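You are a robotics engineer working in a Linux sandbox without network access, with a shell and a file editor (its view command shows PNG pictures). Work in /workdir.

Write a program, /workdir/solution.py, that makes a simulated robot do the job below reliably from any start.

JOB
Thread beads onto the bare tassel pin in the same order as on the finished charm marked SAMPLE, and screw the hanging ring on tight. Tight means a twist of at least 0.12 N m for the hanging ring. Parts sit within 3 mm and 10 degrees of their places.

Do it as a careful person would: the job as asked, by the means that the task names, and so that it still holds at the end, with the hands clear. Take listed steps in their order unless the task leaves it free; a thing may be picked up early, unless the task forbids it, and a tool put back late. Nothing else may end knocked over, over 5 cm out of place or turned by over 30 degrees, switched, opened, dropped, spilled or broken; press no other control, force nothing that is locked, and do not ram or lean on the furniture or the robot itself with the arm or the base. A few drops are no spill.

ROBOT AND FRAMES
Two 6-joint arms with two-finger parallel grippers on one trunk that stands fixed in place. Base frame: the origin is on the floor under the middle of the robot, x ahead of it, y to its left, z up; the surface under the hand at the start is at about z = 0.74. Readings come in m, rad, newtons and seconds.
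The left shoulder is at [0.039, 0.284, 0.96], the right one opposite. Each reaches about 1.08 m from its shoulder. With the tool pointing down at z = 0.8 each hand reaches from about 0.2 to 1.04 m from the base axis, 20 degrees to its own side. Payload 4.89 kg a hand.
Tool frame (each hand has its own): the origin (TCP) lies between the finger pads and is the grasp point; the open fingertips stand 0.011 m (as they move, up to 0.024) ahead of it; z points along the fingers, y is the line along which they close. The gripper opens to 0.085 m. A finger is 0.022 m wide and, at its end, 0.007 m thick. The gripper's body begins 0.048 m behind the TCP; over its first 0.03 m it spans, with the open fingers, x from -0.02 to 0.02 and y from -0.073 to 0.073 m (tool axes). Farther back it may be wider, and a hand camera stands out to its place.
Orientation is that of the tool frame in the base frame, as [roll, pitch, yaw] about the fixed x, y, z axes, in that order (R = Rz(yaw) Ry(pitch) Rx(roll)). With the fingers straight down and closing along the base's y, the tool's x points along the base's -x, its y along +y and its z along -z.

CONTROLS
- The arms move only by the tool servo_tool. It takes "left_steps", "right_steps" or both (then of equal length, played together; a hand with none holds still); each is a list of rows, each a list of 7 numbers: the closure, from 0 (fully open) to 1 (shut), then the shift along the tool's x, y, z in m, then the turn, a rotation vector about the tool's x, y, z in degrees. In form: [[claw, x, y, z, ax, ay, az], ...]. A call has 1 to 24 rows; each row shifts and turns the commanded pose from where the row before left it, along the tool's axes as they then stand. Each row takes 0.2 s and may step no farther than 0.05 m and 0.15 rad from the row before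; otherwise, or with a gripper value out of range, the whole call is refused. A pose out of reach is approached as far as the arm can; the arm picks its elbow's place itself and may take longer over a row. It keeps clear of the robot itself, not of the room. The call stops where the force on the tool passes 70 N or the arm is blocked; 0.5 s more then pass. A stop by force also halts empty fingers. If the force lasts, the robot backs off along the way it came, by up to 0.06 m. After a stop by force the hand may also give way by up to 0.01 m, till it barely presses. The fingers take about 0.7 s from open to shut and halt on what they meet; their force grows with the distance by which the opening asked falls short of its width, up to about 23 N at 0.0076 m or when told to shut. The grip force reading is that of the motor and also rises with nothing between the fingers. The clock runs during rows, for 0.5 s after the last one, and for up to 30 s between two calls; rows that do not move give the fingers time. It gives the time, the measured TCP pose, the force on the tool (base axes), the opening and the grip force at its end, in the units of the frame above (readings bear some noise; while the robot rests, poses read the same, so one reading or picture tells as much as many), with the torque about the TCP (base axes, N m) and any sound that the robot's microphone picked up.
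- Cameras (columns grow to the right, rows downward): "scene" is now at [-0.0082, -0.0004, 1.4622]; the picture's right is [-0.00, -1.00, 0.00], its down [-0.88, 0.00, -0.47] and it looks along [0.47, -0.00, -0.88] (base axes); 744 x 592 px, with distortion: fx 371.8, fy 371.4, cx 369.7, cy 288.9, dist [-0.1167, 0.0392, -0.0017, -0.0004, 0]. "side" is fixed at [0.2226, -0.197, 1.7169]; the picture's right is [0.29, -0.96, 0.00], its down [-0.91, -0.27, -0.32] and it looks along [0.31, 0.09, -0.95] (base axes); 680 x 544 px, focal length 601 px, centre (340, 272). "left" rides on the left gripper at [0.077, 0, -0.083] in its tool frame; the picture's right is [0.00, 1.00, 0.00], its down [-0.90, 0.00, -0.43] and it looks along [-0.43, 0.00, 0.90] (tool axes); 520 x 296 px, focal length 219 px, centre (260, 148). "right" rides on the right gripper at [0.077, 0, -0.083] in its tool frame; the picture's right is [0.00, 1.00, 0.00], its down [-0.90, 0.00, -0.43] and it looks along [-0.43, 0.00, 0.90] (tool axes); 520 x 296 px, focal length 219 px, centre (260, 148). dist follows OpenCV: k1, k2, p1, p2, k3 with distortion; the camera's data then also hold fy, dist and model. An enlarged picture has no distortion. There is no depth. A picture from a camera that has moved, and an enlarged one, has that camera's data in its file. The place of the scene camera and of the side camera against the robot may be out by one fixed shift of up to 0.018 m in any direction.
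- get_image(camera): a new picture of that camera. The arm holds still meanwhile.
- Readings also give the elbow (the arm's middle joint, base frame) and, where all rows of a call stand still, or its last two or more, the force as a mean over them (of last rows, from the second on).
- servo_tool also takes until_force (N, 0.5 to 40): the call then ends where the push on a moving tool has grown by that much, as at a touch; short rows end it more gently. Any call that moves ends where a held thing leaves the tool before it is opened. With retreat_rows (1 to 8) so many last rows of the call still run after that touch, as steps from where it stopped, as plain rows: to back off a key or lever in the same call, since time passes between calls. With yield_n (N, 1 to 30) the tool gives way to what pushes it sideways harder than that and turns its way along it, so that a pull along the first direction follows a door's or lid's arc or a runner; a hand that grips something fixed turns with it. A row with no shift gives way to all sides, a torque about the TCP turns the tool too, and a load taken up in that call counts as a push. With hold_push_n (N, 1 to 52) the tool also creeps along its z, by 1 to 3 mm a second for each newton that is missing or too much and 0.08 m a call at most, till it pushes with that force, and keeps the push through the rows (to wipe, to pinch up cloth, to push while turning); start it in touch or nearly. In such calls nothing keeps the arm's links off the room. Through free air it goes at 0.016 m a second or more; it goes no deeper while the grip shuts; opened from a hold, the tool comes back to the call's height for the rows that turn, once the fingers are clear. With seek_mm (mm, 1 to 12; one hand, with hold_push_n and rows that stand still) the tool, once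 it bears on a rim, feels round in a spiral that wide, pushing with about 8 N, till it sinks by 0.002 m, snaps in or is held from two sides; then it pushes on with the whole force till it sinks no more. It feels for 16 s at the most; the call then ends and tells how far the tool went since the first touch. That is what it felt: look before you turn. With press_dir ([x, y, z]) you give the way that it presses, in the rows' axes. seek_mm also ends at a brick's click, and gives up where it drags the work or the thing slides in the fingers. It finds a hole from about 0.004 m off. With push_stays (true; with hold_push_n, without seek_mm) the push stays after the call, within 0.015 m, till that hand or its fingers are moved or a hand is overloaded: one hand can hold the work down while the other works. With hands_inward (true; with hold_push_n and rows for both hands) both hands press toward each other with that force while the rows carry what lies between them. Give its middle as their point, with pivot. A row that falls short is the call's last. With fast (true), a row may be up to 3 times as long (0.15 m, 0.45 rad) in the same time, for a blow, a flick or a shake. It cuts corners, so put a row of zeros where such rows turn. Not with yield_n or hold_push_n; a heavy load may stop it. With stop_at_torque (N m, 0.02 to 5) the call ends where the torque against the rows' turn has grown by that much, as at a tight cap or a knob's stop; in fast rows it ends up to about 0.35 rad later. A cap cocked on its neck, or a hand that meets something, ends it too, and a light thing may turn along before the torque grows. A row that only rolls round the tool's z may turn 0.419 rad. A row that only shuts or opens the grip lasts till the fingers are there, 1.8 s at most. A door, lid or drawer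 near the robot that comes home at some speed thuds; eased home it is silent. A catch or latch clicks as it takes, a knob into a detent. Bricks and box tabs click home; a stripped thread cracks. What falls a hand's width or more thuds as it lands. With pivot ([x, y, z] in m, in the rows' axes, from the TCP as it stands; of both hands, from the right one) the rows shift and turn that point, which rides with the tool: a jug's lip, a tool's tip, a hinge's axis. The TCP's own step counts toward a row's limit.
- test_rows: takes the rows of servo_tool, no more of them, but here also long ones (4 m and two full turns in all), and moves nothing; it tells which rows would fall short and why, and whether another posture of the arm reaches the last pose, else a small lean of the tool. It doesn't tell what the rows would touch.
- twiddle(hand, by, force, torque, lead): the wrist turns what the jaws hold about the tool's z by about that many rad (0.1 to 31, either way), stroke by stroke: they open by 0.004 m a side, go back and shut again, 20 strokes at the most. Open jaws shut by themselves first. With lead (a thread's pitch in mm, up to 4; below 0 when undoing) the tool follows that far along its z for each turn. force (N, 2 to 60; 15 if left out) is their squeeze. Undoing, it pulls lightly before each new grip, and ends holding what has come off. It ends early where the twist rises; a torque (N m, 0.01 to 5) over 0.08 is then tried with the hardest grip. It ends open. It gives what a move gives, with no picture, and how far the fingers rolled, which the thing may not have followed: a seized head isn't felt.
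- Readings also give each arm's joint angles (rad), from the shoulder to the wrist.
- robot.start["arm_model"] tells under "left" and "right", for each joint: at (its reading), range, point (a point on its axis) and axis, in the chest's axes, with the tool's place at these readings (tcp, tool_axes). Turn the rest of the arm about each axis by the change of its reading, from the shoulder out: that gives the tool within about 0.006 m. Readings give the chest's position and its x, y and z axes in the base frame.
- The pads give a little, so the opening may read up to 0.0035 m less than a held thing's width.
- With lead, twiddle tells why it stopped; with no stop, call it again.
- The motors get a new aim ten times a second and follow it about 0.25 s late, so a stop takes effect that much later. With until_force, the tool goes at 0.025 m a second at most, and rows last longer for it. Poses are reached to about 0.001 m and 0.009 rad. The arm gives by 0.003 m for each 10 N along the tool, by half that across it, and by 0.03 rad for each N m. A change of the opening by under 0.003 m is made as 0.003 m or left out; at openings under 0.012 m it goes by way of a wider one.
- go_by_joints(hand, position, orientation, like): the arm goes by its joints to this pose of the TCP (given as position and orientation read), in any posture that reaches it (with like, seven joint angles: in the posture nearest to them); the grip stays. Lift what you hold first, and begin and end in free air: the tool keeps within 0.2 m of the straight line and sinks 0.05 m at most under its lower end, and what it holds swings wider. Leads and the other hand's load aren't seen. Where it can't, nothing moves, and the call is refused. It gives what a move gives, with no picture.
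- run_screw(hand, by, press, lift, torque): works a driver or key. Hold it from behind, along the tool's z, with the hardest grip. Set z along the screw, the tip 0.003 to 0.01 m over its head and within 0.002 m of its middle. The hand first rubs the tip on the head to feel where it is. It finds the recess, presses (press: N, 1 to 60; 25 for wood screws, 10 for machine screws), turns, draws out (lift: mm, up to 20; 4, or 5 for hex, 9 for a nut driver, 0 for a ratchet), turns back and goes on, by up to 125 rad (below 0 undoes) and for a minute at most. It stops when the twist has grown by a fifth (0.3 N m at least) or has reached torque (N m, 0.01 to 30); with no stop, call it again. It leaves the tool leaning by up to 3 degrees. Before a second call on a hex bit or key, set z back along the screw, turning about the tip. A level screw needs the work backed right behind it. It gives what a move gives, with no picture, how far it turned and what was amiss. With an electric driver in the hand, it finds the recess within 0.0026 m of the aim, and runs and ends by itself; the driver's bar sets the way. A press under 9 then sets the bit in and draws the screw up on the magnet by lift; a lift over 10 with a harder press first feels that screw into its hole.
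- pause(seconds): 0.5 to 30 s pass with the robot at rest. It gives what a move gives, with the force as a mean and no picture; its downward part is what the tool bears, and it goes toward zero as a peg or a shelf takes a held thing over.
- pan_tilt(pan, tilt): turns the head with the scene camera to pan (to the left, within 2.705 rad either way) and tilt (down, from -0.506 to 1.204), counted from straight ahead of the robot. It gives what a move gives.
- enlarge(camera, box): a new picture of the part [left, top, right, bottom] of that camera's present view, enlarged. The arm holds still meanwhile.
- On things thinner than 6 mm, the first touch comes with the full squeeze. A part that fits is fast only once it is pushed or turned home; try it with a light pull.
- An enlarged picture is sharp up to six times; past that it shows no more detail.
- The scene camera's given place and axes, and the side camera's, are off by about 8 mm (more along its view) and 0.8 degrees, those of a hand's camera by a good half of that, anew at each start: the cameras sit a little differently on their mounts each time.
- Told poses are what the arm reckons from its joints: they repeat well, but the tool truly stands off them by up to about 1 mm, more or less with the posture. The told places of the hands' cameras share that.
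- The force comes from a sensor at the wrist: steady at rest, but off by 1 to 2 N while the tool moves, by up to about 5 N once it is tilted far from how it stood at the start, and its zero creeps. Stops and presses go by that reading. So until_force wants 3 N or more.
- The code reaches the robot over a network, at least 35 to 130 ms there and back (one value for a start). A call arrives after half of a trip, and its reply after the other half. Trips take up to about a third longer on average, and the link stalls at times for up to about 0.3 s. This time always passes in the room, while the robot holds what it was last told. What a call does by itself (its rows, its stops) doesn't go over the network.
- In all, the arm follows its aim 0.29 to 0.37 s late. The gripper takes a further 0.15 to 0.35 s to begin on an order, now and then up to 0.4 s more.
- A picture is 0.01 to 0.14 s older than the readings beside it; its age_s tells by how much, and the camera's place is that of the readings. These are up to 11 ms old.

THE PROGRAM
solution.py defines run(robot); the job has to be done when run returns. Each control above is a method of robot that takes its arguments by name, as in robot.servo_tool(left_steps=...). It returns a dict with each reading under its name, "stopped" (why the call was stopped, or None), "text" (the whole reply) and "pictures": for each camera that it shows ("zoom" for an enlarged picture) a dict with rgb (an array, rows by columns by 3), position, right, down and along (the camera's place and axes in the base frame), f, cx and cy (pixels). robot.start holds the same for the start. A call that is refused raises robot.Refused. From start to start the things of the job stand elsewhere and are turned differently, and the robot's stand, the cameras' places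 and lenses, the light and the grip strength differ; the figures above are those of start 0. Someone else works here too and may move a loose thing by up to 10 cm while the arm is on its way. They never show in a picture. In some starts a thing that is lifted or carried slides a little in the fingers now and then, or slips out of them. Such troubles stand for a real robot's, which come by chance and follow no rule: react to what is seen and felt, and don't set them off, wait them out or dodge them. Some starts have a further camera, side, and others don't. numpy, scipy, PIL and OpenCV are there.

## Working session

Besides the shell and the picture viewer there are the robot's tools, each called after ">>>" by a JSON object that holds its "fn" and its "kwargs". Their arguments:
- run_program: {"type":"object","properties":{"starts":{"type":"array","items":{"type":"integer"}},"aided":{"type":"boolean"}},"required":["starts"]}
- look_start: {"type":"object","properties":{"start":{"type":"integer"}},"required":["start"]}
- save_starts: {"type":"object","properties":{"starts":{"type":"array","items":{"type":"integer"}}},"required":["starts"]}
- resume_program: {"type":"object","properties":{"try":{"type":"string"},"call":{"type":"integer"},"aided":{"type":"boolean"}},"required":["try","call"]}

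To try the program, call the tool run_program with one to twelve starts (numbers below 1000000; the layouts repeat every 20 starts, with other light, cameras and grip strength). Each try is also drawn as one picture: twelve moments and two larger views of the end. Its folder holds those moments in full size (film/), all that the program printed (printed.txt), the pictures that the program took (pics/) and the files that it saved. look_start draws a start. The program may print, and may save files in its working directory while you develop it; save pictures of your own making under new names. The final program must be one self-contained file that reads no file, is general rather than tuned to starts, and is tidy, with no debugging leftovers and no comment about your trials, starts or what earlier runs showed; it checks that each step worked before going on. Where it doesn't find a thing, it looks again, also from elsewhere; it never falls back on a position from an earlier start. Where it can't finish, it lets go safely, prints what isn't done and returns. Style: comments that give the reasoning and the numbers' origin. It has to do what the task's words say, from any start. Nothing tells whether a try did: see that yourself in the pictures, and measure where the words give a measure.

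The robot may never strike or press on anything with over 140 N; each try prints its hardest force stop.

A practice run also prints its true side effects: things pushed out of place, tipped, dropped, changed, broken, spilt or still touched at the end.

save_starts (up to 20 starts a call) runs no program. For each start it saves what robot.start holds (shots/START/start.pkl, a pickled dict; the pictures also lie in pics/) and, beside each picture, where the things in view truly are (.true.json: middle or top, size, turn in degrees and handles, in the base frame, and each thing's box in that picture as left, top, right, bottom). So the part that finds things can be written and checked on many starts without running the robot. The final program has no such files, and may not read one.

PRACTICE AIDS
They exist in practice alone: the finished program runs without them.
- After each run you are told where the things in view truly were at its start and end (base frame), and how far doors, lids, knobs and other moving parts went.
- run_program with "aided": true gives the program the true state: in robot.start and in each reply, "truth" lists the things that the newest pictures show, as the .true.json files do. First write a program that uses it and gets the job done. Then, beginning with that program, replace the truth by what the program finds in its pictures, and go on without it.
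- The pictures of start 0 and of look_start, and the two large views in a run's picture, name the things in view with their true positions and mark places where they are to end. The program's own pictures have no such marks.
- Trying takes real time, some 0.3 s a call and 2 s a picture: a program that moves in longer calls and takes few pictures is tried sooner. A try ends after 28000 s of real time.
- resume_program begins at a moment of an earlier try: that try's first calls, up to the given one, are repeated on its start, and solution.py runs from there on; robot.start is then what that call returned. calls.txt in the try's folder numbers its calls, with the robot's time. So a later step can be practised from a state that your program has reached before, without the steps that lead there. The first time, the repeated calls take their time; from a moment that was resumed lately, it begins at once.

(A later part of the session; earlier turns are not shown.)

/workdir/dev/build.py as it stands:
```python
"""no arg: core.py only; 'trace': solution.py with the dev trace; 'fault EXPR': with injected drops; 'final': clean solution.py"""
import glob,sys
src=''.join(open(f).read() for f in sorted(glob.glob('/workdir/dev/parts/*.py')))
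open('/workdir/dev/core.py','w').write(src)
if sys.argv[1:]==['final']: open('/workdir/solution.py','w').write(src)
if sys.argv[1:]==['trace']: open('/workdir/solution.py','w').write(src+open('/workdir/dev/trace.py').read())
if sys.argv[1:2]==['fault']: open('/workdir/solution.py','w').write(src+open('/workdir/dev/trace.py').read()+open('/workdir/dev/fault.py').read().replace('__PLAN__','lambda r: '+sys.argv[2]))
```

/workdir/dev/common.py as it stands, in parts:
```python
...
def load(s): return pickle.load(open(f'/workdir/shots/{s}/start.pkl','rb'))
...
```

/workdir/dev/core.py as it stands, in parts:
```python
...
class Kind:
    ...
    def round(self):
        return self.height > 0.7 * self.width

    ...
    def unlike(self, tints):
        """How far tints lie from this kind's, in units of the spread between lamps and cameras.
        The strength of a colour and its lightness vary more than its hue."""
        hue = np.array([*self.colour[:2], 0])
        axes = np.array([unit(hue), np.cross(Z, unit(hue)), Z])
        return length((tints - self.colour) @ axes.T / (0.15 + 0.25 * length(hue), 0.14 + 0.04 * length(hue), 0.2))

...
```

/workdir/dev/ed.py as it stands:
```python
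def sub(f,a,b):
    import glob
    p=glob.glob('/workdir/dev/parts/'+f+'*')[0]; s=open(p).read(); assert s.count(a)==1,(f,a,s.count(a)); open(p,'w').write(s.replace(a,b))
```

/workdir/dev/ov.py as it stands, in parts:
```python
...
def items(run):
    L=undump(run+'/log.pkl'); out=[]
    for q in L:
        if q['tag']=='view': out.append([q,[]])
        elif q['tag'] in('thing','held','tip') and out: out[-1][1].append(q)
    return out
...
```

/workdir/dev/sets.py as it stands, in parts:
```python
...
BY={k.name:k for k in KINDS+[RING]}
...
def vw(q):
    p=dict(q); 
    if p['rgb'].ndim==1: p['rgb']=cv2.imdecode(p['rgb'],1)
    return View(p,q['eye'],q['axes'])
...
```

```bash
cd /workdir && cat dev/parts/70_job.py
```

```text
# ---------------------------------------------------------------- the job

HOVER = 0.028       # a bead this far over the tip doesn't hide it from the camera
SEAT = 3.4 * MM     # the ring comes to rest on the thread this far below the tip
PITCH = 1 * MM      # of the thread
TIGHT = 0.2         # N m aimed at: well over the 0.12 asked for, and the sensor's noise is 0.01


class Job:
    def __init__(self, robot):
        self.scene = Scene(robot)
        self.mishaps = Trouble, robot.Refused
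        self.order = None       # the sample's beads from the bottom up
        self.count = 0          # how many of them are on the pin
        self.tip = None         # the pin's tip; the pin is loose in its socket, so it wanders
        self.loop = None        # the yaw of the ring's flat side, once the ring is on the pin
        self.sunk = 0           # how far it has been screwed down
        self.tight = False
        self.failed = []        # grips that did not work
        self.misses = 0         # how often in a row no grip was found or got

    # ------------------------------------------------------------ the whole

    def do(self):
        """Look round, then take one step after another. After a mishap the hands are emptied
        and the job goes on from wherever it then stands."""
        views = self.scene.explore()
        self.study_pin()
        self.study_sample()
        self.scene.find_board(views)
        tries = Counter()
        while self.undone():
            tries[len(self.undone())] += 1
            if max(tries.values()) > 10:
                raise Hopeless("ten tries at one step have failed")
            try:
                self.let_go()
                if self.count < len(self.order):
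                    self.thread_bead()
                elif self.loop is None:
                    self.seat_ring()
                else:
                    self.screw()
            except Hopeless:
                raise
            except self.mishaps as mishap:
                print(f"Trying again: {mishap}.")

    def undone(self):
        if self.order is None:
            return ["reading the sample", "threading the beads", "screwing on the ring"]
        return ([f"threading the {kind.name} bead" for kind in self.order[self.count:]]
                + ["putting the ring on"] * (self.loop is None) + ["screwing the ring tight"] * (not self.tight))

    # ------------------------------------------------------------ the stands

    def study_pin(self):
        scene = self.scene
        for arm in scene.fronts(scene.pin):
            pose = scene.refit(arm, scene.pin)
            if pose:
                self.tip, score = find_tip(arm.close_up(pose[0] + TIP * Z), pose[0] + TIP * Z, TIP - FOOT, 0.006)
                if score > 0.5:
                    return scene.set_stands(pose, scene.sample)
        raise Trouble("the bare pin was not found on its stand")

    def readings(self, stand):
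        """The beads on a stand, as read from one side after another, with its pose as seen."""
        for arm in self.scene.fronts(stand):
            pose = self.scene.refit(arm, stand)
            if pose:
                yield read_stack(arm.view(pose[0] + 0.18 * Z, 2.5), pose[0] + FOOT * Z), pose

    def study_sample(self):
        """Read the order. It is believed when two sides agree and the beads fill the pin."""
        earlier = []
        for stack, pose in self.readings(self.scene.sample):
            if stack in earlier and FOOT + sum(kind.height for kind in stack) > TIP - 0.012:
                self.order = stack
                print("The sample, from the bottom:", ", ".join(kind.name for kind in stack))
                return self.scene.set_stands(self.scene.pin, pose)
            earlier.append(stack)
        raise Trouble("the sample could not be read")

    def recount(self):
        """Read the pin from the side. A reading that differs from the count needs a second one."""
        earlier = [self.order[:self.count]]
        for stack, _ in self.readings(self.scene.pin):
            if stack in earlier and stack == self.order[:len(stack)]:
                return self.set_count(len(stack))
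            earlier.append(stack)
        raise Hopeless("the beads on the pin do not match the sample")

    @property
    def top(self):
        """The height on which the next bead comes to rest."""
        return DESK + FOOT + sum(kind.height for kind in self.order[:self.count])

    def set_count(self, count):
        """Note how many beads are on the pin, and shape that obstacle to suit."""
        self.count, foot = count, np.r_[self.tip[:2], DESK + FOOT]
        charm = [Block.rod(foot, self.tip, 2 * MM)]
        for kind in self.order[:count]:
            charm.append(Block(foot, np.eye(3), (-kind.width / 2, -kind.width / 2, 0),
                               (kind.width / 2, kind.width / 2, kind.height)))
            foot = foot + kind.height * Z
        if self.loop is not None:
            charm += Thing(RING, self.tip + (RING.height / 2 - SEAT) * Z, np.eye(3)).blocks()
        self.scene.charms[1:] = charm

    # ------------------------------------------------------------ picking up

    def pin_turns(self, arm, held, opening):
        """The orientations in which an arm can put a held thing on the pin, the best first."""
        corners = np.array([(x, 0, fingertip(opening)) for x in (-0.011, 0.011)])
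        below = ((held.t - corners) @ held.R[:, 2]).max() - held.kind.height / 2
        if abs(held.R[1, 2]) > 0.18 or self.tip[2] - SEAT - below < self.top:
            return []   # it sits askew between the pads, or they would meet the beads too soon
        R, scene = uprights(held), self.scene
        p = self.tip + held.kind.height / 2 * Z - R @ held.t
        blocks = scene.walls + scene.stands + scene.charms[:1]
        room = np.min([arm.room(blocks, p + rise * Z, R, opening) for rise in (-0.01, HOVER)], 0)
        cost = arm.travel(p, R) + np.maximum(0.04 - room, 0) / 0.01
        return [R[i] for i in np.argsort(cost) if room[i] > 0.01]

    def plans(self, things, arms, like=None):
        """Grips on one of some things, the best first. Where room is short, a finer search with
        narrower fingers follows. Last come grips that don't lead to the pin; they serve to move
        the thing to a better place."""
        detours, counts = [], {}

        def ways_on(grip):
            held = in_hand(grip.thing, grip.p, grip.R)
            key = grip.arm, *held.t.round(3), *held.R[:, 2].round(2)    # many grips hold it alike
            if key not in counts:
                counts[key] = len(self.pin_turns(grip.arm, held, grip.opening))
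            return counts[key]

        def cost(grip):
            """With few ways onto the pin, a slight slide in the fingers would leave none."""
            return grip.cost + 0.6 * max(8 - ways_on(grip), 0) + 2 * sum(map(grip.like, self.failed))

        for step, spread in ((15, 12 * MM), (5, 7 * MM)):
            options = sorted((grip for thing in things for arm in arms for grip in grips(self.scene, arm, thing, step, spread)
                              if like is None or grip.like(like)), key=cost)
            yield from filter(ways_on, options)
            detours += [grip for grip in options if not ways_on(grip)]
        yield from detours

    def reach_for(self, kind):
        """Bring an open hand just before a thing of a kind, and settle the grip by a close look.
        The thing may have been moved meanwhile, and so may its neighbours."""
        scene = self.scene
        if self.misses >= 2:
            self.misses = 0
            self.nudge(scene.find(kind)[0])
        things = scene.find(kind)
        for _ in range(3):
            for plan in islice(self.plans(things, scene.arms), 30):
                plan.arm.fingers(plan.opening)
                if scene.go(plan.arm, plan.before()):
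                    break
            else:
                self.misses += 1
                scene.forget(things[0].t)
                raise Trouble(f"no grip reaches the {kind.name} where it lay")
            place = plan.thing.middle
            scene.scan(plan.arm, place, 1)
            seen = scene.examine(plan.arm, place)
            if not seen or seen.kind is not kind:
                self.failed.append(plan)    # so that the next look comes from another side
                scene.doubt(place)
                raise Trouble(f"the {kind.name} was not seen where it had been")
            things = [seen]
            for grip in self.plans(things, [plan.arm], plan):
                return grip
        raise Trouble(f"no steady grip was found for the {kind.name}")

    def nudge(self, thing):
        """Slide a thing that is hard to grip to a freer place, with the shut fingers."""
        options = [push for arm in self.scene.arms for push in pushes(self.scene, arm, thing)]
        for _, arm, (p, R), shift in sorted(options, key=lambda push: push[0])[:150:5]:
            arm.fingers(0)
            if self.scene.go(arm, (p + APPROACH * Z, R)):
                if not arm.straight(p, step=0.003, until_force=TOUCH):
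                    arm.straight(p + shift, step=0.002, until_force=TOUCH)
                arm.straight(arm.p + APPROACH * Z, step=0.01)
                return self.scene.forget(thing.t + shift)

    def pick_up(self, kind):
        """Lift a thing of a kind, and give the arm that holds it."""
        grip = self.reach_for(kind)
        arm = grip.arm
        arm.fingers(grip.opening)
        arm.straight(*grip.before())
        if not arm.straight(*grip.before(0.008), step=0.005, until_force=TOUCH):
            arm.straight(*grip.before(0), step=0.002, until_force=TOUCH)
        there = length(arm.p - grip.p) < 0.0025
        if there:
            if grip.hold < 0.0035:      # every millimetre counts, so the tips go right down to the ground
                arm.straight(arm.p - 0.002 * Z, step=0.001, until_force=TOUCH)
            arm.fingers(0)
            arm.held, arm.grip = in_hand(grip.thing, *arm.pose), grip
        # The pads give, so the gap reads up to 3.5 mm less than the width.
        if not (there and -0.004 < arm.gap - grip.width < 0.002 and self.inspect(arm, np.cross(arm.R[:, 1], Z))):
            self.failed.append(grip)
            self.misses += 1
            arm.held = None
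            arm.fingers(grip.opening)
            arm.straight(*grip.before(), step=0.01)
            raise Trouble(f"the fingers {'got no proper hold of' if there else 'touched something before'} the {kind.name}")
        self.misses = 0
        self.scene.things.remove(grip.thing)
        arm.straight(*grip.before(), step=0.008)
        return arm

    @staticmethod
    def inspect(arm, way):
        """See where the held thing sits in the fingers, given the way in which it may have slid.
        Tells whether it was made out; true fits match 0.5 or better."""
        view = arm.view(arm.p + arm.R @ arm.held.middle, 2 if arm.held.kind is RING else 3)
        held, score = find_held(view.within(*arm.pose), arm.held, arm.gap, way @ arm.R)
        if score > 0.4:
            arm.held = held
        return score > 0.4

    # ------------------------------------------------------------ putting down

    def let_go(self):
        """Empty the hands after a mishap. What slipped out over the pin may have fallen onto it."""
        for arm in self.scene.arms:
            if not arm.held:
                continue
            held, at_pin = arm.held, length((arm.p + arm.R @ arm.held.t - self.tip)[:2]) < 0.012
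            arm.fingers(0)
            if arm.gap < (6 if at_pin else 2) * MM:     # they have shut on the pin or on nothing
                arm.held = None
                arm.fingers(arm.grip.opening)
                self.scene.doubt(arm.p)
            if at_pin:
                arm.straight(arm.p + max(HOVER + self.entered(arm, held), 0) * Z, step=0.01)
            if arm.held:
                self.failed.append(arm.grip)
                self.set_down(arm)
            elif at_pin and held.kind is RING:
                self.loop = bearing(arm.R @ held.R[:, 1])    # the fingers will feel whether it is there
                self.set_count(self.count)
            elif at_pin:
                self.recount()

    def set_down(self, arm):
        """Put the held thing on free desk before the pin: upright, or else as it was found, but with
        its top to the front, from where a leaning hand can take it."""
        scene, held, opening = self.scene, arm.held, arm.grip.opening
        free = nearest(scene.obstacles() + scene.ground[1:], scene.cells)
        cost = length(scene.cells - scene.pin[0] + 0.12 * scene.pin[1][:, 0]) + 10 * np.maximum(0.05 - free, 0)
        for R in (uprights(held), all_round(arm.grip.R)):
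            height = 2 * MM - (held.kind.cloud @ (R[0] @ held.R)[2]).min()
            for place in scene.cells[np.argsort(cost + 0.1 * scene.unseen)[:300:8]]:
                p = np.r_[place[:2], DESK + height] - R @ held.t
                able = (arm.room(scene.obstacles(), p, R, opening, held) > 0.015) & (arm.room(scene.ground, p, R) > 0)
                best = np.argmin(np.where(able, arm.travel(p, R) + 3 * R @ held.R[:, 2] @ scene.pin[1][:, 0], np.inf))
                if not able[best] or not scene.go(arm, (p[best] + 0.07 * Z, R[best])):
                    continue
                scene.scan(arm, place, 1)
                if arm.room(scene.obstacles(), p, R, opening, held)[best] > 0.015:
                    arm.straight(p[best] - 0.006 * Z, step=0.002, until_force=TOUCH)
                    scene.things.append(Thing(held.kind, arm.p + arm.R @ held.t, arm.R @ held.R))
                    arm.held = None
                    arm.fingers(opening)
                    return arm.straight(arm.p + APPROACH * Z, step=0.01)
        raise Hopeless(f"there is no place to put down the {held.kind.name}")

    # ------------------------------------------------------------ threading

    def sight_pin(self, arm, attempt):
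        """Carry the held thing over the pin, or as far beside it as it takes to see the tip at a
        slant. The same camera then measures both, so that its own errors cancel. Each attempt
        comes from another side. Tells whether the tip was seen."""
        shifts = lattice(0.01, 0.08 * X, 0.08 * Y)
        shifts = shifts[np.argsort(length(shifts))]
        turns = self.pin_turns(arm, arm.held, arm.grip.opening)[::3]
        for R in turns[attempt:] + turns[:attempt]:
            p = self.tip + (HOVER + arm.held.kind.height / 2) * Z + shifts - R @ arm.held.t
            good = arm.sees((self.tip - p) @ R) & (unit(p + R @ CAMERA[0] - self.tip)[:, 2] < np.cos(20 * DEG))
            if good.any() and self.scene.go(arm, (p[good.argmax()], R)):
                tip, score = find_tip(arm.view(self.tip, 5), self.tip, self.tip[2] - self.top, 0.006)
                if score > 0.4:
                    self.tip = tip
                    self.set_count(self.count)
                    return True
        return False

    def over_tip(self, arm, height):
        """The pose that holds the thing upright with its underside at a height over the tip."""
        R = swing(arm.R @ arm.held.R[:, 2], Z) @ arm.R
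        return self.tip + (height + arm.held.kind.height / 2) * Z - R @ arm.held.t, R

    def line_up(self, arm):
        """Hold the thing over the tip. It may slide in the fingers at any time, so the last word
        goes to a picture taken there. Tells whether that agreed with what was thought."""
        for _ in range(4):
            before = arm.held
            if not self.scene.move(arm, self.over_tip(arm, 0.014)) or not self.inspect(arm, Z):
                return False
            if length(arm.held.t - before.t) < 1 * MM and arm.held.R[:, 2] @ before.R[:, 2] > np.cos(4 * DEG):
                return True
        return False

    def entered(self, arm, held):
        """How far a held thing's underside is below the tip."""
        return self.tip[2] - (arm.p + arm.R @ held.t)[2] + held.kind.height / 2

    def put_on(self, arm, enough):
        """Lower the held thing by 8 mm over the tip, or till it meets something. If that comes
        before it has gone on far enough, lift it and measure afresh."""
        for attempt in range(4):
            if not (self.sight_pin(arm, attempt) and self.line_up(arm)):
                continue
            arm.straight(*self.over_tip(arm, -0.008), step=0.0015, until_force=TOUCH)
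            entered = self.entered(arm, arm.held)
            if entered > enough:
                return
            # The picture told the ray on which the thing lies; the touch tells where on that ray.
            ray = arm.held.t - arm.mount[0]
            if (arm.R @ unit(ray))[2] < -0.5:
                arm.held.t = arm.held.t + ray / (arm.R @ ray)[2] * np.clip(entered, -0.006, 0.006)
            arm.straight(arm.p + HOVER * Z, step=0.01)
        raise Trouble(f"the {arm.held.kind.name} could not be put over the tip as it was held")

    def release(self, arm):
        """Leave the held thing on the pin, and rise clear of it."""
        above = arm.p + (0.035 + self.entered(arm, arm.held)) * Z
        arm.held = None
        arm.fingers(arm.grip.opening)
        arm.straight(above, step=0.015)

    def thread_bead(self):
        """Put on the next bead, and lead it down as far as the hand can go before letting it slide."""
        scene, kind, before = self.scene, self.order[self.count], self.count
        arm = self.pick_up(kind)
        self.put_on(arm, 0.005)
        down = arm.p - np.outer(np.arange(0, self.tip[2] - self.top - self.entered(arm, arm.held) - MM, MM), Z)
        turns = np.broadcast_to(arm.R, (len(down), 3, 3))
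        room = np.min([arm.room(scene.obstacles(), down, turns, gap) for gap in (arm.gap, arm.grip.opening)], 0)
        clear = np.r_[room[1:] > 1.5 * MM, False].argmin()
        if clear:
            arm.straight(down[clear], step=0.005, until_force=TOUCH)
        self.release(arm)

        place = np.r_[self.tip[:2], self.top + kind.height / 2]
        seen = identify(arm.close_up(place), place, self.top, [kind])
        self.set_count(before + 1)
        if not seen or length(seen.t - place) > 0.004:
            self.recount()
        if self.count <= before:
            scene.doubt(self.tip)
            raise Trouble(f"the {kind.name} did not stay on the pin")

    # ------------------------------------------------------------ the ring

    def seat_ring(self):
        """Check the beads once more, and set the ring on the tip, where it stays by itself."""
        self.recount()
        if self.count == len(self.order):
            arm = self.pick_up(RING)
            self.put_on(arm, SEAT / 2)
            self.loop = bearing(arm.R @ arm.held.R[:, 1])
            self.release(arm)
            self.set_count(self.count)

    def screw(self):
        """Turn the ring home by half turns. It is held by the flat of its loop, as its cap would
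        slip at 0.12 N m; the fingertips reach 7 mm below the loop's middle."""
        opening, thread = RING.SPAN + 12 * MM, self.tip[2] - SEAT - self.top
        hub = self.tip + (RING.height / 2 - SEAT + RING.RISE - 7 * MM + fingertip(2 * RING.WIRE)) * Z
        arm, start = self.screw_start(hub, opening)

        def roll():
            """The hand's clockwise turn from the start, from -45 to 315 degrees."""
            return (bearing(start[:, 1]) - bearing(arm.R[:, 1]) + np.pi / 4) % (2 * np.pi) - np.pi / 4

        def spin(goal, place, **options):
            """Turn the hand about the vertical to a roll, on its way to a place."""
            share = np.linspace(0, 1, 60)[:, None]
            path = arm.p + share * (place - arm.p), turn(share * (roll() - goal) * Z) @ arm.R
            return arm.follow(path, spin=0.135, **options)

        def twist(goal, **options):
            """Turn the ring and follow its thread. The hand's place is not corrected while it
            holds what is fixed, as that would build up a push."""
            before = roll()
            stopped = spin(goal, arm.p - (goal - before) / (2 * np.pi) * PITCH * Z, **options)
            self.loop = bearing(arm.R[:, 1])
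            self.sunk += (roll() - before) / (2 * np.pi) * PITCH
            return stopped

        spin((bearing(start[:, 1]) - self.loop) % np.pi, arm.p)
        try:
            if arm.straight(hub - min(self.sunk, thread) * Z, step=0.004, until_force=TOUCH):
                raise Trouble("the fingers touched something before the ring's loop")
            while True:
                zero = arm.torque[2]
                arm.fingers(0)
                if arm.gap < RING.WIRE:
                    self.loop, self.sunk = None, 0
                    self.scene.doubt(self.tip)
                    raise Trouble("the ring is not on the pin")
                # The stop comes late, so it is set low and the rest is done by small steps.
                if twist(max(np.pi, roll() + 5 * DEG), stop_at_torque=0.06):
                    while roll() < 215 * DEG and arm.torque[2] - zero < TIGHT:
                        twist(roll() + 3 * DEG)
                if arm.torque[2] - zero >= TIGHT or self.sunk > 2 * thread:
                    break
                arm.fingers(opening)
                spin(roll() - np.pi, hub - min(self.sunk, thread) * Z)
            print(f"The ring took {self.sunk / PITCH:.1f} turns, and a twist of {arm.torque[2] - zero:.2f} N m.")
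            if not 0.6 * thread < self.sunk < 2 * thread:
                raise Hopeless("the ring has not come down tight on the beads")
            self.tight = True
        finally:
            arm.fingers(opening)
            arm.straight(arm.p + APPROACH * Z, step=0.01)

    def screw_start(self, hub, opening):
        """Bring a hand over the ring, pointing down and free to turn on by 225 degrees. Gives the
        arm and its orientation."""
        scene, R = self.scene, all_round(turn(np.pi * Y))
        for arm in sorted(scene.arms, key=scene.parked):
            blocks = scene.walls + scene.stands + scene.charms[:1]
            room = np.min([arm.room(blocks, np.tile(hub + rise * Z, (len(R), 1)), R, opening) for rise in (0, APPROACH)], 0)
            room = np.min([np.roll(room, -steps) for steps in range(16)], 0)
            for best in np.argsort(arm.travel(hub, R) - 100 * np.minimum(room, 0.03)):
                if room[best] > 0.005:
                    arm.fingers(opening)
                    if scene.go(arm, (hub + APPROACH * Z, R[best])):
                        return arm, R[best]
        raise Trouble("neither hand can turn the ring")


def run(robot):
    job = Job(robot)
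    for step in (job.do, job.let_go, *(partial(job.scene.park, arm) for arm in job.scene.arms)):
        try:
            step()
        except job.mishaps as mishap:
            print(f"Stopped: {mishap}.")
    print("Not done: " + "; ".join(job.undone()) + "." if job.undone() else "Done.")
```

```bash
cd /workdir/dev && cp -r parts parts_ctx6 && cat /tmp/tint.py; cat t_id.py sets.py
```

```text
import sys,os; sys.path.insert(0,'/workdir/dev')
from sets import *
from multiprocessing import Pool
close,_=pickle.load(open('/tmp/sets.pkl','rb'))
RAD=np.arange(0.3,0.99,0.02)
def one(i):
    q,T=close[i]
    if not T: return None
    floor=T['foot_top_z'][0] if q['point'][2]>.78 else DESK+(.006 if T['foot_top_z'][0]>.743 else 0); v=vw(q)
    th,sc=locate(v,BY[nm(T)],q['point'],floor)
    if sc<.5 or length(th.middle-T['centre'])>.005: return None
    rim=silhouette(th.kind.cloud,(v.eye-th.t)@th.R,32)[0]@th.R.T
    return nm(T),tint(pick(v.rgb,v.project(th.t+np.multiply.outer(RAD,rim))))-ground_light(v)*Z,q['run'],q['n']
if not os.path.exists('/tmp/tints.pkl'):
    with Pool(2) as p: pickle.dump([r for r in p.map(one,range(len(close)),8) if r],open('/tmp/tints.pkl','wb'))
D=pickle.load(open('/tmp/tints.pkl','rb'))
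for lo,hi,a,b in [(.4,.96,.05,.35),(.4,.97,.05,.2),(.5,.97,.05,.3),(.6,.97,.05,.35),(.6,.97,.05,.25),(.7,.97,.05,.35),(.7,.97,.1,.4)]:
    out={}
    for name,px,run,n in D:
        p=px[(RAD>=lo-1e-6)&(RAD<=hi)].reshape(-1,3); p=p[np.argsort(p[:,2])[int(len(p)*a):int(len(p)*b)]]
        out.setdefault(name,[]).append(np.median(p,0))
    print(lo,hi,a,b,'black L',np.percentile(np.array(out['black disc'])[:,2],[0,50,95,100]).round(2),'white L',np.percentile(np.array(out['white disc'])[:,2],[0,5,50,100]).round(2))
    print('    ',' '.join(f"{k[:3]} {np.median(BY[k].unlike(np.array(v))):.2f}/{BY[k].unlike(np.array(v)).max():.2f}" for k,v in out.items()))
    if lo==.6 and b==.35: print({k[:3]:np.median(v,0).round(2).tolist() for k,v in out.items()})
import sys; sys.path.insert(0,'/workdir/dev')
from sets import *
from multiprocessing import Pool
close,_=pickle.load(open('/tmp/sets.pkl','rb'))
only=sys.argv[1:] 
def one(i):
    q,T=close[i]
    if q['point'][2]>.78 or (only and not(T and nm(T).startswith(tuple(only)))): return None
    floor=DESK+(.006 if (T and T['foot_top_z'][0]>.743) else 0); place=q['point']
    if T and nm(T)=='hanging ring' and abs(place[2]-.75)>1e-4: place=place+.7*(np.array(T['centre'])-place)
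    r=identify(vw(q),place,floor)
    if not T: return r and ('FALSE',q['run'],q['n'],r.kind.name,place.round(3))
    if not r: return 'MISS',q['run'],q['n'],nm(T),T['tilt'],((np.array(T['centre'])-place)*1000).round(0)
    if r.kind.name!=nm(T): return 'WRONG',q['run'],q['n'],nm(T),T['tilt'],r.kind.name
    e=(r.t+r.R[:,2]*.0115*(r.kind is RING)-T['centre'])*1000; tilt=np.degrees(np.arccos(abs(r.R[2,2]).clip(0,1))); tt=min(T['tilt'],180-T['tilt'])
    if length(e)>3.5 or abs(tilt-tt)>7: return 'OFF',q['run'],q['n'],nm(T),T['tilt'],round(tilt),e.round(1)
    return 'ok',
with Pool(2) as p: R=[r for r in p.map(one,range(len(close)),8) if r]
for r in R:
    if r[0]!='ok': print(*r)
print(sum(r[0]=='ok' for r in R),'ok')
"""collect close-ups and in-hand pictures of traced runs: sets.py 'GLOB' ... -> /tmp/sets.pkl"""
import sys; sys.path.insert(0,'/workdir/dev')
from rec import *; import glob
BY={k.name:k for k in KINDS+[RING]}
def nm(t): return t['name'].replace(' bead','')
def collect(globs):
    close,held=[],[]
    for run in sorted(sum((glob.glob('/workdir/runs/'+g) for g in globs),[])):
        try: L=pickle.load(open(run+'/log.pkl','rb'))
        except FileNotFoundError: continue
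        q=None
        for e in L:
            if e['tag']=='view': q=e; q['run']=run.split('/')[-1]
            elif not q or not q.get('truth'): continue
            elif e['tag']=='say' and e['text'].startswith('identify') and e['n']==q['n']:
                T=[t for t in q['truth'] if nm(t) in BY and length((np.array(t['centre'])-q['point'])[:2])<.016 and abs(t['centre'][2]-q['point'][2])<.013]
                T.sort(key=lambda t:length(np.array(t['centre'])-q['point']))
                close.append((q,T[0] if T else None))
            elif e['tag']=='held':
                pos=q['p']+q['R']@np.array([0,0,.02]); T=[t for t in q['truth'] if nm(t)==e['kind']]
                if T: held.append((q,e,min(T,key=lambda t:length(np.array(t['centre'])-pos))))
    return close,held
def vw(q):
    p=dict(q); 
    if p['rgb'].ndim==1: p['rgb']=cv2.imdecode(p['rgb'],1)
    return View(p,q['eye'],q['axes'])
if __name__=='__main__':
    S=collect(sys.argv[1:]); pickle.dump(S,open('/tmp/sets.pkl','wb')); print(len(S[0]),sum(t is not None for _,t in S[0]),len(S[1]))
```

```bash
cd /workdir/dev && cat t_plan.py t_drop.py t_stack.py trace.py fault.py; ls ../runs
```

```text
"""plan check with truth: t_plan.py [starts]"""
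import sys; sys.path.insert(0,'/workdir/dev')
from rec import *; from common import load, truth
import time
BY={k.name:k for k in KINDS+[RING]}
class Fake:
    Refused=KeyError
    def __init__(s,st): s.start=st
def world(s):
    st=load(s); T=truth(s); job=Job(Fake(st)); sc=job.scene
    pin,sm=true_frames(T); sc.set_stands(pin,sm); job.tip=pin[0]+TIP*Z
    job.order=[BY[n] for n in ('gold spacer','red barrel','long amber','black disc','rose quartz','white disc','green jade','gold spacer')]
    extra={3:([0,0,0],0),12:([0,0,0],0)}
    for t in T:
        name=t['name'].replace(' bead','')
        if 'board' in t['name']:
            sc.board=np.r_[t['centre'][:2],DESK],turn(t['yaw']*DEG*Z); sc.ground.append(Block(*sc.board,*BOARD+[(-MM,-MM,0),(MM,MM,0)]))
        if name in BY:
            R=turn(t['yaw']*DEG*Z)@turn(t['tilt']*DEG*X); c=np.array(t['centre'])
            if name=='hanging ring': c=c-R[:,2]*.0112
            if t['tilt']<1: c[2]=(DESK+.006 if t['foot_top_z'][0]>.743 else DESK)+BY[name].height/2
            sc.things.append(Thing(BY[name],c,R))
    if sc.board is None and s%20 in (3,12):
        sc.board=np.r_[{3:(1.005,.161),12:(.922,.137)}[s%20],DESK],pin[1]; sc.ground.append(Block(*sc.board,*BOARD+[(-MM,-MM,0),(MM,MM,0)]))
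    for a in sc.arms: a.p,a.R=a.skeleton(sc.PARK)[:2]
    job.set_count(0); return job,T
if __name__=='__main__':
  for s in map(int,sys.argv[1:] or range(20)):
    job,T=world(s); sc=job.scene; row=f'{s:2d} '; t0=time.time()
    for k,kind in enumerate(job.order+[RING]):
        job.set_count(k); got=None
        for i,g in enumerate(islice(job.plans([t for t in sc.things if t.kind is kind],sc.arms),30)):
            arm=g.arm; arm.gap=g.opening
            if arm.route(sc.ground+sc.obstacles()+sc.other(arm).blocks(),g.before()): got=1; break
        if not got: row+=f'| {kind.name[:3]} NONE{np.round([t for t in sc.things if t.kind is kind][0].t[:2],2).tolist()} '; continue
        row+=f"| {kind.name[:3]} {arm.name[0]}{np.degrees(np.arccos(-g.R[2,2])):.0f}"+('U' if g.way[2]==1 and g.R[2,2]>-.999 else '')+('F' if g.opening-g.width<.01 else '')+('' if job.pin_turns(arm,in_hand(g.thing,g.p,g.R),g.opening) else ' DETOUR')+(f' #{i}' if i else '')+' '
        sc.things.remove(g.thing)
    print(row,f'{time.time()-t0:.0f}s',flush=True)
"""monte carlo: how often is a dropped thing ungrippable? t_drop.py seed count"""
import sys; sys.path.insert(0,'/workdir/dev')
from t_plan import *
def case(seed):
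    r=np.random.default_rng(seed); s=int(r.integers(20)); job,T=world(s); sc=job.scene
    k=int(r.integers(9)); kinds=job.order+[RING]; kind=kinds[k]
    for kk in kinds[:k]: sc.things.remove([t for t in sc.things if t.kind is kk][0])
    job.set_count(k); th=[t for t in sc.things if t.kind is kind][0]; sc.things.remove(th)
    while True:
        u=r.uniform(); c=th.t*(1-u)+sc.pin[0]*u+r.normal(0,.07,3); c[2]=DESK+.01
        lying=r.uniform()<(.1 if kind.height<.01 else .5)
        R=turn(r.uniform(0,7)*Z)@((turn(104*DEG*Y)@turn(90*DEG*Z) if kind is RING else turn(90*DEG*Y)) if lying else np.eye(3))
        c[2]=sc.floor(c)-(kind.cloud@R.T)[:,2].min()
        new=Thing(kind,c,R); pts=c+(np.vstack([kind.cloud,kind.loop]) if kind is RING else kind.cloud)@R.T
        flat=((c-sc.pin[0])@sc.pin[1])[:2]
        if (flat>FREE[0]).all() and (flat<FREE[1]).all() and nearest(sc.obstacles()+sc.ground[1:],pts+1.1*MM*Z*(sc.floor(c)>DESK)).min()>0: break
    sc.things.append(new); return s,job,new,lying,flat
if __name__=='__main__':
  C=Counter()
  for seed in range(int(sys.argv[1]),int(sys.argv[1])+int(sys.argv[2])):
    s,job,new,lying,flat=case(seed); sc=job.scene; got=None
    for i,g in enumerate(islice(job.plans([new],sc.arms),30)):
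        arm=g.arm; arm.gap=g.opening
        if arm.route(sc.ground+sc.obstacles()+sc.other(arm).blocks(),g.before()): got=1; break
    res='NONE' if not got else 'ok' if job.pin_turns(arm,in_hand(g.thing,g.p,g.R),g.opening) else 'detour'
    C[res]+=1
    if res=='NONE' or not sc.open_ground(new.middle*(1,1,0)+(DESK+.01)*Z):
        d=lambda b: round(float(nearest(b,new.middle[None])[0])*1e3)
        print(seed,'layout',s,new.kind.name,'lying' if lying else 'up',res,'open',sc.open_ground(new.middle*(1,1,0)+(DESK+.01)*Z),(flat*1e3).round(),'stand',d(sc.stands),'board',d(sc.ground[-1:]),'tabs',d(sc.tabs),'wall',d(sc.walls),'things',d([b for t in sc.things if t is not new for b in t.blocks()]),flush=True)
  print(C)
import sys; sys.path.insert(0,'/workdir/dev')
from sets import *
import glob,re,json
ORDER=['gold spacer','red barrel','long amber','black disc','rose quartz','white disc','green jade','gold spacer']
def cases():
  for f in sorted(glob.glob('/workdir/runs/0[2-9]*/log.pkl')+glob.glob('/workdir/runs/019*/log.pkl')):
    L=pickle.load(open(f,'rb')); t=None
    for e in L:
        if e['tag']=='view': q=e
        if e['tag']=='say' and e['text'].startswith('settle stand'): t=np.array(json.loads(re.search(r'\[.*\]',e['text'])[0]))/1e3
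        if e['tag']=='say' and e['text'].startswith('stack'):
            T=q['truth'] or []; pin=[x for x in T if 'tassel pin' in x['name']]
            sample=not pin or length(np.array(pin[0]['centre'][:2])-t[:2])>.05
            n=8 if sample else sum('bead' in x['name'] and x['centre'][2]>.85 and length(np.array(x['centre'][:2])-t[:2])<.01 for x in T)
            yield f.split('/')[3],q['n'],vw(q),t+FOOT*Z,n,sample
def probe(view,foot,n):
    out=[];light=ground_light(view); facing=bearing(view.eye-foot)
    shifts=lattice(0.4*MM,2*MM*heading(facing+np.pi/2),2*MM*Z); front=heading(facing+np.arange(-50,51,10)*DEG)
    for k in range(min(n+1,8)):
        options=[]
        for kind in KINDS:
            outline=partial(flank_outline,kind)
            t=search([view],outline,foot+kind.height/2*Z,np.eye(3),shifts)
            skin=t+0.48*kind.width*front+np.outer((-0.2,0,0.2),kind.height*Z)[:,None]
            colour=np.median(tint(pick(view.rgb,view.project(skin))),(0,1))-light*Z
            options.append((match([view],outline,t,np.eye(3))-0.2*kind.unlike(colour),kind,t))
        w,kind,t=max(options,key=lambda o:o[0])
        rod=matches([view],partial(rod_outline,0.002,0.009),foot,np.eye(3),lattice(.3*MM,2*MM*heading(facing+np.pi/2))).max()
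        out.append((w,rod,kind.name)); foot=np.r_[t[:2],foot[2]+kind.height]
    return out
if __name__=='__main__':
  real=[];ph=[];bad=0;N=0
  for run,c,v,foot,n,sample in cases():
    got=[k.name for k in read_stack(v,foot)]; N+=1
    if got!=ORDER[:n]: bad+=1; print('WRONG',run,c,n,[g[:3] for g in got])
    if len(sys.argv)>1:
        o=probe(v,foot,n); real+=[x[:2] for x in o[:n]]
        if n<8: print(run,c,n,'next',np.round(o[-1][:2],2),o[-1][2])
  print(bad,'of',N)
  if real: real=np.array(real); print('real worth',np.percentile(real[:,0],[0,1,5,50]).round(2),'rod',np.percentile(real[:,1],[50,95,99,100]).round(2),'diff',np.percentile(real[:,0]-real[:,1],[0,1,5,50]).round(2))


# ================================================================ DEV TRACE
import pickle, time
np.set_printoptions(precision=1, suppress=True, linewidth=200)
LOG = []; STATE = {}
def _mm(v): return np.round(np.asarray(v) * 1000, 1).tolist()
def _true(kind, near):
    T = [t for t in STATE.get('truth') or [] if t['name'].startswith(kind)]
    return min(T, key=lambda t: length(np.array(t['centre']) - near)) if T else None
def _err(thing, t=None, R=None):
    t = thing.t if t is None else t; R = thing.R if R is None else R
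    T = _true(thing.kind.name, t)
    s = f"tilt {np.degrees(np.arccos(min(1, abs(R[2, 2])))):.0f}"
    if not T: return s
    c = t + R[:, 2] * (0.0112 if thing.kind is RING else 0)
    return s + f"/{T.get('tilt')} err {_mm(c - T['centre'])}"
def say(*a):
    LOG.append(dict(tag='say', text=' '.join(map(str, a)), n=STATE['n']))
    open('trace.txt', 'a').write(f"[{STATE['n']} t={STATE.get('time', 0):.0f}] " + ' '.join(map(str, a)) + '\n')
class Spy:
    def __init__(self, robot): self._r = robot; self.start = robot.start; self.Refused = robot.Refused
    def __getattr__(self, name):
        def call(**kw):
            r = getattr(self._r, name)(**kw); STATE['n'] += 1
            if r.get('truth'): STATE['truth'] = r['truth']
            if 'time_s' in r: STATE['time'] = r['time_s']
            if r.get('stopped'): say('STOP', r['stopped'][:110])
            for l in r['text'].splitlines():
                if 'sound' in l.lower() or 'heard' in l.lower(): say('SOUND', l[:120])
            return r
        return call
def wrap(owner, name, after):
    f = getattr(owner, name) if not isinstance(owner, dict) else owner[name]
    def g(*a, **k):
        try: r = f(*a, **k)
        except Trouble as e:
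            if not getattr(e, 'said', 0): say('TROUBLE in', name, repr(e)); e.said = 1
            raise
        after(r, *a, **k); return r
    owner.__setitem__(name, g) if isinstance(owner, dict) else setattr(owner, name, g)
def _view(v, arm, point, zoom):
    LOG.append(dict(tag='view', n=STATE['n'], rgb=cv2.imencode('.png', v.rgb)[1].ravel(), f=v.f, cx=v.centre[0] + .5, cy=v.centre[1] + .5, eye=v.eye, axes=v.axes,
                    hand=arm.name, p=arm.p, R=arm.R, gap=arm.gap, point=point, truth=STATE.get('truth')))
def _drawn(tag, kind, t, R, score, **kw): LOG.append(dict(tag=tag, n=STATE['n'], kind=kind, t=t, R=R, score=score, **kw))
wrap(Arm, 'view', _view)
wrap(Arm, 'calibrate', lambda r, a: say('calibrate', a.name, r, _mm(a.mount[0] - CAMERA[0])))
wrap(Arm, 'able', lambda r, a, p: r or say('UNABLE', a.name, a.posture(p[0][-1], p[1][-1]).round(2).tolist()))
wrap(Arm, 'route', lambda r, a, b, g: r or say('NO ROUTE', a.name, _mm(a.p), _mm(g[0])))
G = globals()
wrap(G, 'identify', lambda r, v, p, fl, k=None: (say('identify', r and r.kind.name, _mm(p), r and _err(r)), r and _drawn('thing', r.kind.name, r.t, r.R, 0)))
wrap(G, 'settle', lambda r, v, o, *a: say('settle', o.__name__, _mm(r[0]), round(r[2], 2)))
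wrap(G, 'find_tip', lambda r, v, g, b, w: (say('tip', _mm(r[0]), 'moved', _mm(r[0] - g)[:2], round(r[1], 2), (_true('tassel pin', g) or {}).get('tilt')), _drawn('tip', None, r[0], np.eye(3), r[1], bare=b)))
wrap(G, 'find_held', lambda r, v, h, g, w: (say('held', h.kind.name, _mm(r[0].t), 'moved', _mm(r[0].t - h.t), 'turned', Rotation.from_matrix(r[0].R @ h.R.T).as_rotvec(degrees=True), round(r[1], 2)), _drawn('held', h.kind.name, r[0].t, r[0].R, r[1], t0=h.t, R0=h.R, way=w)))
wrap(G, 'read_stack', lambda r, v, f: say('stack', [k.name[:5] for k in r]))
wrap(Job, 'inspect', lambda r, a, w: STATE.get('truth') and say('   inspect', r, _err(a.held, a.p + a.R @ a.held.t, a.R @ a.held.R))); Job.inspect = staticmethod(Job.inspect)
wrap(Job, 'reach_for', lambda r, j, k: say('== grip', k.name, r.arm.name, 'lean', round(np.degrees(np.arccos(-r.R[2, 2]))), 'way', round(r.way[2], 2), 'open', _mm(r.opening - r.width), _mm(in_hand(r.thing, r.p, r.R).t), r.arm.posture(r.p, r.R).round(1).tolist()))
wrap(Job, 'entered', lambda r, j, a, h: say('entered', _mm(r), 'F', a.force))
wrap(Job, 'set_down', lambda r, j, a: say('set down', _mm(a.p)))
wrap(Job, 'line_up', lambda r, j, a: r or say('NOT LINED UP'))
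wrap(Job, 'sight_pin', lambda r, j, a, k: r or say('PIN NOT SIGHTED'))
wrap(Arm, 'fingers', lambda r, a, o: say('fingers', _mm(o), _mm(a.gap), 'z', _mm(a.p[2]), 'F', a.force, 'Tz', round(a.torque[2], 2)))
for _n in ('thread_bead', 'pick_up', 'screw', 'seat_ring', 'let_go', 'put_on'): wrap(Job, _n, lambda *a: None)
wrap(Arm, 'follow', lambda r, a, p, **k: k.get('spin') == 0.135 and say('   twist', r, 'z', _mm(a.p[2]), 'F', a.force, 'Tz', round(a.torque[2], 2), (_true('hanging', a.p) or {}).get('foot_top_z')))
_run = run
def run(robot):
    STATE.update(n=0, truth=robot.start.get('truth')); LOG.clear(); t0 = time.time()
    try: _run(Spy(robot))
    finally:
        pickle.dump(LOG, open('log.pkl', 'wb')); print('calls', STATE['n'], 'pics', sum(q['tag'] == 'view' for q in LOG), 'real', round(time.time() - t0), 'sim', round(STATE.get('time', 0)))

# ================================================================ DEV FAULTS (drop things on purpose, to practise the recovery)
PLAN = __PLAN__
def _drop(arm, where):
    say('FAULT drop', arm.held.kind.name, where, _mm(arm.p))
    was = arm.opening
    arm.opening = min(arm.gap + 0.012, OPEN); arm.play(arm.rows([arm.pose]))
    arm.opening = 0; arm.play(arm.rows([arm.pose]))
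    raise Trouble(f'injected drop at {where}')
def _due(arm, where):
    if not arm.held: return
    for f in STATE['faults']:
        if f[1] == where and arm.held.kind.name.startswith(f[0]):
            STATE['faults'].remove(f); return f
_follow = Arm.follow
def follow(arm, path, **k):
    if arm.held and not k and length(path[0][-1] - path[0][0]) > 0.1:
        f = _due(arm, 'carry')
        if f:
            n = max(2, int(len(path[0]) * f[2]))
            _follow(arm, (path[0][:n], path[1][:n])); _drop(arm, 'carry')
    return _follow(arm, path, **k)
Arm.follow = follow
def _after(name, where, get):
    f = getattr(Job, name)
    def g(*a, **k):
        r = f(*a, **k); arm = get(r, a)
        if _due(arm, where): _drop(arm, where)
        return r
    setattr(Job, name, g)
_after('pick_up', 'lift', lambda r, a: r)
_after('sight_pin', 'hover', lambda r, a: a[1])
_after('line_up', 'lined', lambda r, a: a[1])
_after('put_on', 'on', lambda r, a: a[1])
_plans = Job.plans
def plans(job, things, arms, like=None):
    if any(f[1] == 'stuck' and things[0].kind.name.startswith(f[0]) for f in STATE['faults']): return iter(())
    return _plans(job, things, arms, like)
Job.plans = plans
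_nudge = Job.nudge
def nudge(job, thing):
    STATE['faults'] = [f for f in STATE['faults'] if not (f[1] == 'stuck' and thing.kind.name.startswith(f[0]))]
    say('NUDGE', thing.kind.name, _mm(thing.t)); return _nudge(job, thing)
Job.nudge = nudge
_run2 = run
def run(robot):
    rng = np.random.default_rng(int(robot.start['pictures']['scene']['rgb'].sum()))
    STATE['faults'] = PLAN(rng); print('faults', STATE['faults'])
    _run2(robot)
002_start0
003_start0
004_start0
005_start0
006_start0
007_start0
008_start0
009_start0
010_start5
011_start0
012_start20
012_start23
013_start21
013_start22
013_start23
013_start24
013_start27
013_start28
013_start30
013_start32
013_start34
013_start38
014_start1
015_start1
016_start0
016_start12
016_start18
016_start2
016_start3
016_start4
016_start7
016_start8
017_start0
018_start0
019_start12
019_start18
019_start2
019_start3
019_start7
019_start8
020_start104
020_start105
020_start106
020_start109
020_start110
020_start111
020_start113
020_start114
020_start115
020_start116
020_start117
020_start119
021_start121
021_start125
021_start129
021_start134
022_start129
022_start136
022_start137
022_start139
022_start141
022_start142
023_start137
024_start137
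```

```bash
cd /workdir/dev && cat > /tmp/tint2.py <<'E'
import sys,os; sys.path.insert(0,'/workdir/dev')
from sets import *
RAD=np.arange(0.3,0.99,0.02)
D=pickle.load(open('/tmp/tints.pkl','rb'))
for lo,hi,a,b in [(.5,.97,.05,.3)]:
    out={}
    for name,px,run,n in D:
        p=px[(RAD>=lo-1e-6)&(RAD<=hi)].reshape(-1,3); p=p[np.argsort(p[:,2])[int(len(p)*a):int(len(p)*b)]]
        out.setdefault(name,[]).append(np.median(p,0))
    for k,v in out.items():
        v=np.array(v); print(k,len(v),BY[k].colour,np.median(v,0).round(2),'lo',v.min(0).round(2),'hi',v.max(0).round(2),'unlike',np.percentile(BY[k].unlike(v),[50,95,100]).round(2))
        for k2 in BY:
            if k2!=k and (BY[k2].unlike(v)<BY[k].unlike(v)).any(): print('     nearer to',k2,(BY[k2].unlike(v)<BY[k].unlike(v)).sum())
E
python /tmp/tint2.py
```

```text
purple amethyst 44 (0.41, 0.53, -0.15) [ 0.4   0.51 -0.16] lo [ 0.3   0.42 -0.21] hi [ 0.46  0.61 -0.08] unlike [0.27 0.48 0.64]
long amber 94 (0.64, -1.15, -0.1) [ 0.67 -1.17 -0.15] lo [ 0.53 -1.84 -0.38] hi [ 0.74 -0.67  0.04] unlike [0.64 1.42 1.98]
green jade 90 (-0.55, -0.38, -0.14) [-0.49 -0.45 -0.15] lo [-0.62 -0.6  -0.34] hi [-0.28 -0.33  0.08] unlike [0.68 1.39 2.1 ]
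white disc 93 (0.04, -0.1, 0.23) [ 0.05 -0.12  0.24] lo [-0.02 -0.25 -0.02] hi [ 0.16 -0.01  0.4 ] unlike [0.51 1.07 1.53]
     nearer to black disc 1
blue barrel 43 (-0.19, 0.52, -0.21) [-0.2   0.5  -0.22] lo [-0.33  0.39 -0.3 ] hi [-0.12  0.65 -0.16] unlike [0.3  0.55 0.79]
gold spacer 181 (0.33, -0.88, -0.16) [ 0.42 -0.99 -0.2 ] lo [ 0.18 -1.48 -0.4 ] hi [ 0.58 -0.65  0.08] unlike [0.69 1.41 1.86]
     nearer to long amber 18
     nearer to hanging ring 113
red barrel 85 (1.12, -0.33, -0.26) [ 1.11 -0.42 -0.27] lo [ 0.75 -0.61 -0.51] hi [ 1.44 -0.1  -0.04] unlike [0.7  1.74 1.92]
hanging ring 91 (0.4, -0.98, -0.23) [ 0.46 -1.08 -0.22] lo [ 0.16 -1.55 -0.45] hi [ 0.59 -0.56 -0.04] unlike [0.52 1.33 1.82]
     nearer to gold spacer 14
     nearer to long amber 1
rose quartz 106 (0.37, -0.08, 0.1) [ 0.38 -0.1   0.03] lo [ 0.27 -0.28 -0.13] hi [0.46 0.02 0.28] unlike [0.55 1.09 1.62]
black disc 105 (0.08, -0.08, -0.28) [ 0.1  -0.1  -0.27] lo [-0.02 -0.39 -0.5 ] hi [ 0.29  0.06 -0.09] unlike [0.56 1.54 2.19]
     nearer to gold spacer 2
     nearer to hanging ring 3
```

```bash
cd /workdir/dev && python - <<'E'
from ed import sub
sub('45','np.arange(0.4, 0.96, 0.05), rim','np.arange(0.5, 0.97, 0.02), rim')
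sub('45','len(pixels) // 20:len(pixels) * 7 // 20','len(pixels) // 20:len(pixels) * 6 // 20')
sub('45',"The tint of a thing's darker third, since glare can bleach a whole flat face.","The tint of a thing's darker parts, away from its hole, since glare can bleach a whole flat face.")
sub('25','(0.33, -0.88, -0.16)','(0.37, -0.93, -0.18)')
sub('25','(0.37, -0.08, 0.1)','(0.37, -0.09, 0.07)')
sub('25','(0.04, -0.1, 0.23)','(0.04, -0.1, 0.21)')
sub('25','(0.08, -0.08, -0.28)','(0.09, -0.1, -0.28)')
E
python build.py && python t_stack.py && time python t_id.py
```

```text
0 of 144
FALSE 020_start105 37 hanging ring [ 0.552 -0.228  0.75 ]
FALSE 020_start111 36 hanging ring [ 0.558 -0.244  0.75 ]
OFF 020_start116 72 red barrel 0 19 [-0.1  3.1  2.2]
OFF 020_start119 33 red barrel 0 0 [ 3.3 -1.4  0. ]
FALSE 021_start121 274 hanging ring [ 0.708 -0.212  0.75 ]
FALSE 021_start125 37 hanging ring [ 0.552 -0.226  0.75 ]
OFF 021_start125 38 black disc 0 12 [-0.7  2.5 -2.3]
MISS 021_start125 112 long amber 0 [ 0. -1. -0.]
FALSE 021_start125 134 hanging ring [ 0.554 -0.23   0.75 ]
MISS 022_start137 165 green jade 0 [-0.  2. -3.]
MISS 022_start137 166 black disc 0 [ 2.  3. -6.]
OFF 022_start142 257 rose quartz 51 89 [0.1 2.3 1. ]
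OFF 022_start142 315 rose quartz 51 58 [-0.5 -0.4  1. ]
OFF 022_start142 319 rose quartz 51 59 [-0.2 -0.1  1. ]
OFF 022_start142 327 rose quartz 51 86 [-0.4 -0.7  1.1]
OFF 022_start142 331 rose quartz 51 60 [0.8 0.3 1. ]
OFF 022_start142 335 rose quartz 51 59 [-0.3 -1.   1. ]
721 ok
real	3m31.749s
user	6m55.666s
sys	0m3.675s
```

```bash
cd /workdir/dev && cat > /tmp/m.py <<'E'
import sys; sys.path.insert(0,'/workdir/dev')
from sets import *
close,_=pickle.load(open('/tmp/sets.pkl','rb'))
want=[('020_start105',37),('020_start111',36),('021_start121',274),('021_start125',112),('022_start137',165),('022_start137',166),('020_start116',72),('021_start125',38)]
ims=[]
for q,T in close:
    if (q['run'],q['n']) in want:
        v=vw(q); im=cv2.resize(v.rgb,(400,228)).copy(); cv2.putText(im,f"{q['run']} {q['n']}",(4,14),0,.5,(255,255,0),1); ims.append(im)
ims+=[np.zeros_like(ims[0])]*(-len(ims)%4)
cv2.imwrite('v.png',np.vstack([np.hstack(ims[i:i+4]) for i in range(0,len(ims),4)])[...,::-1])
E
python /tmp/m.py
```

```text
(no output)
```

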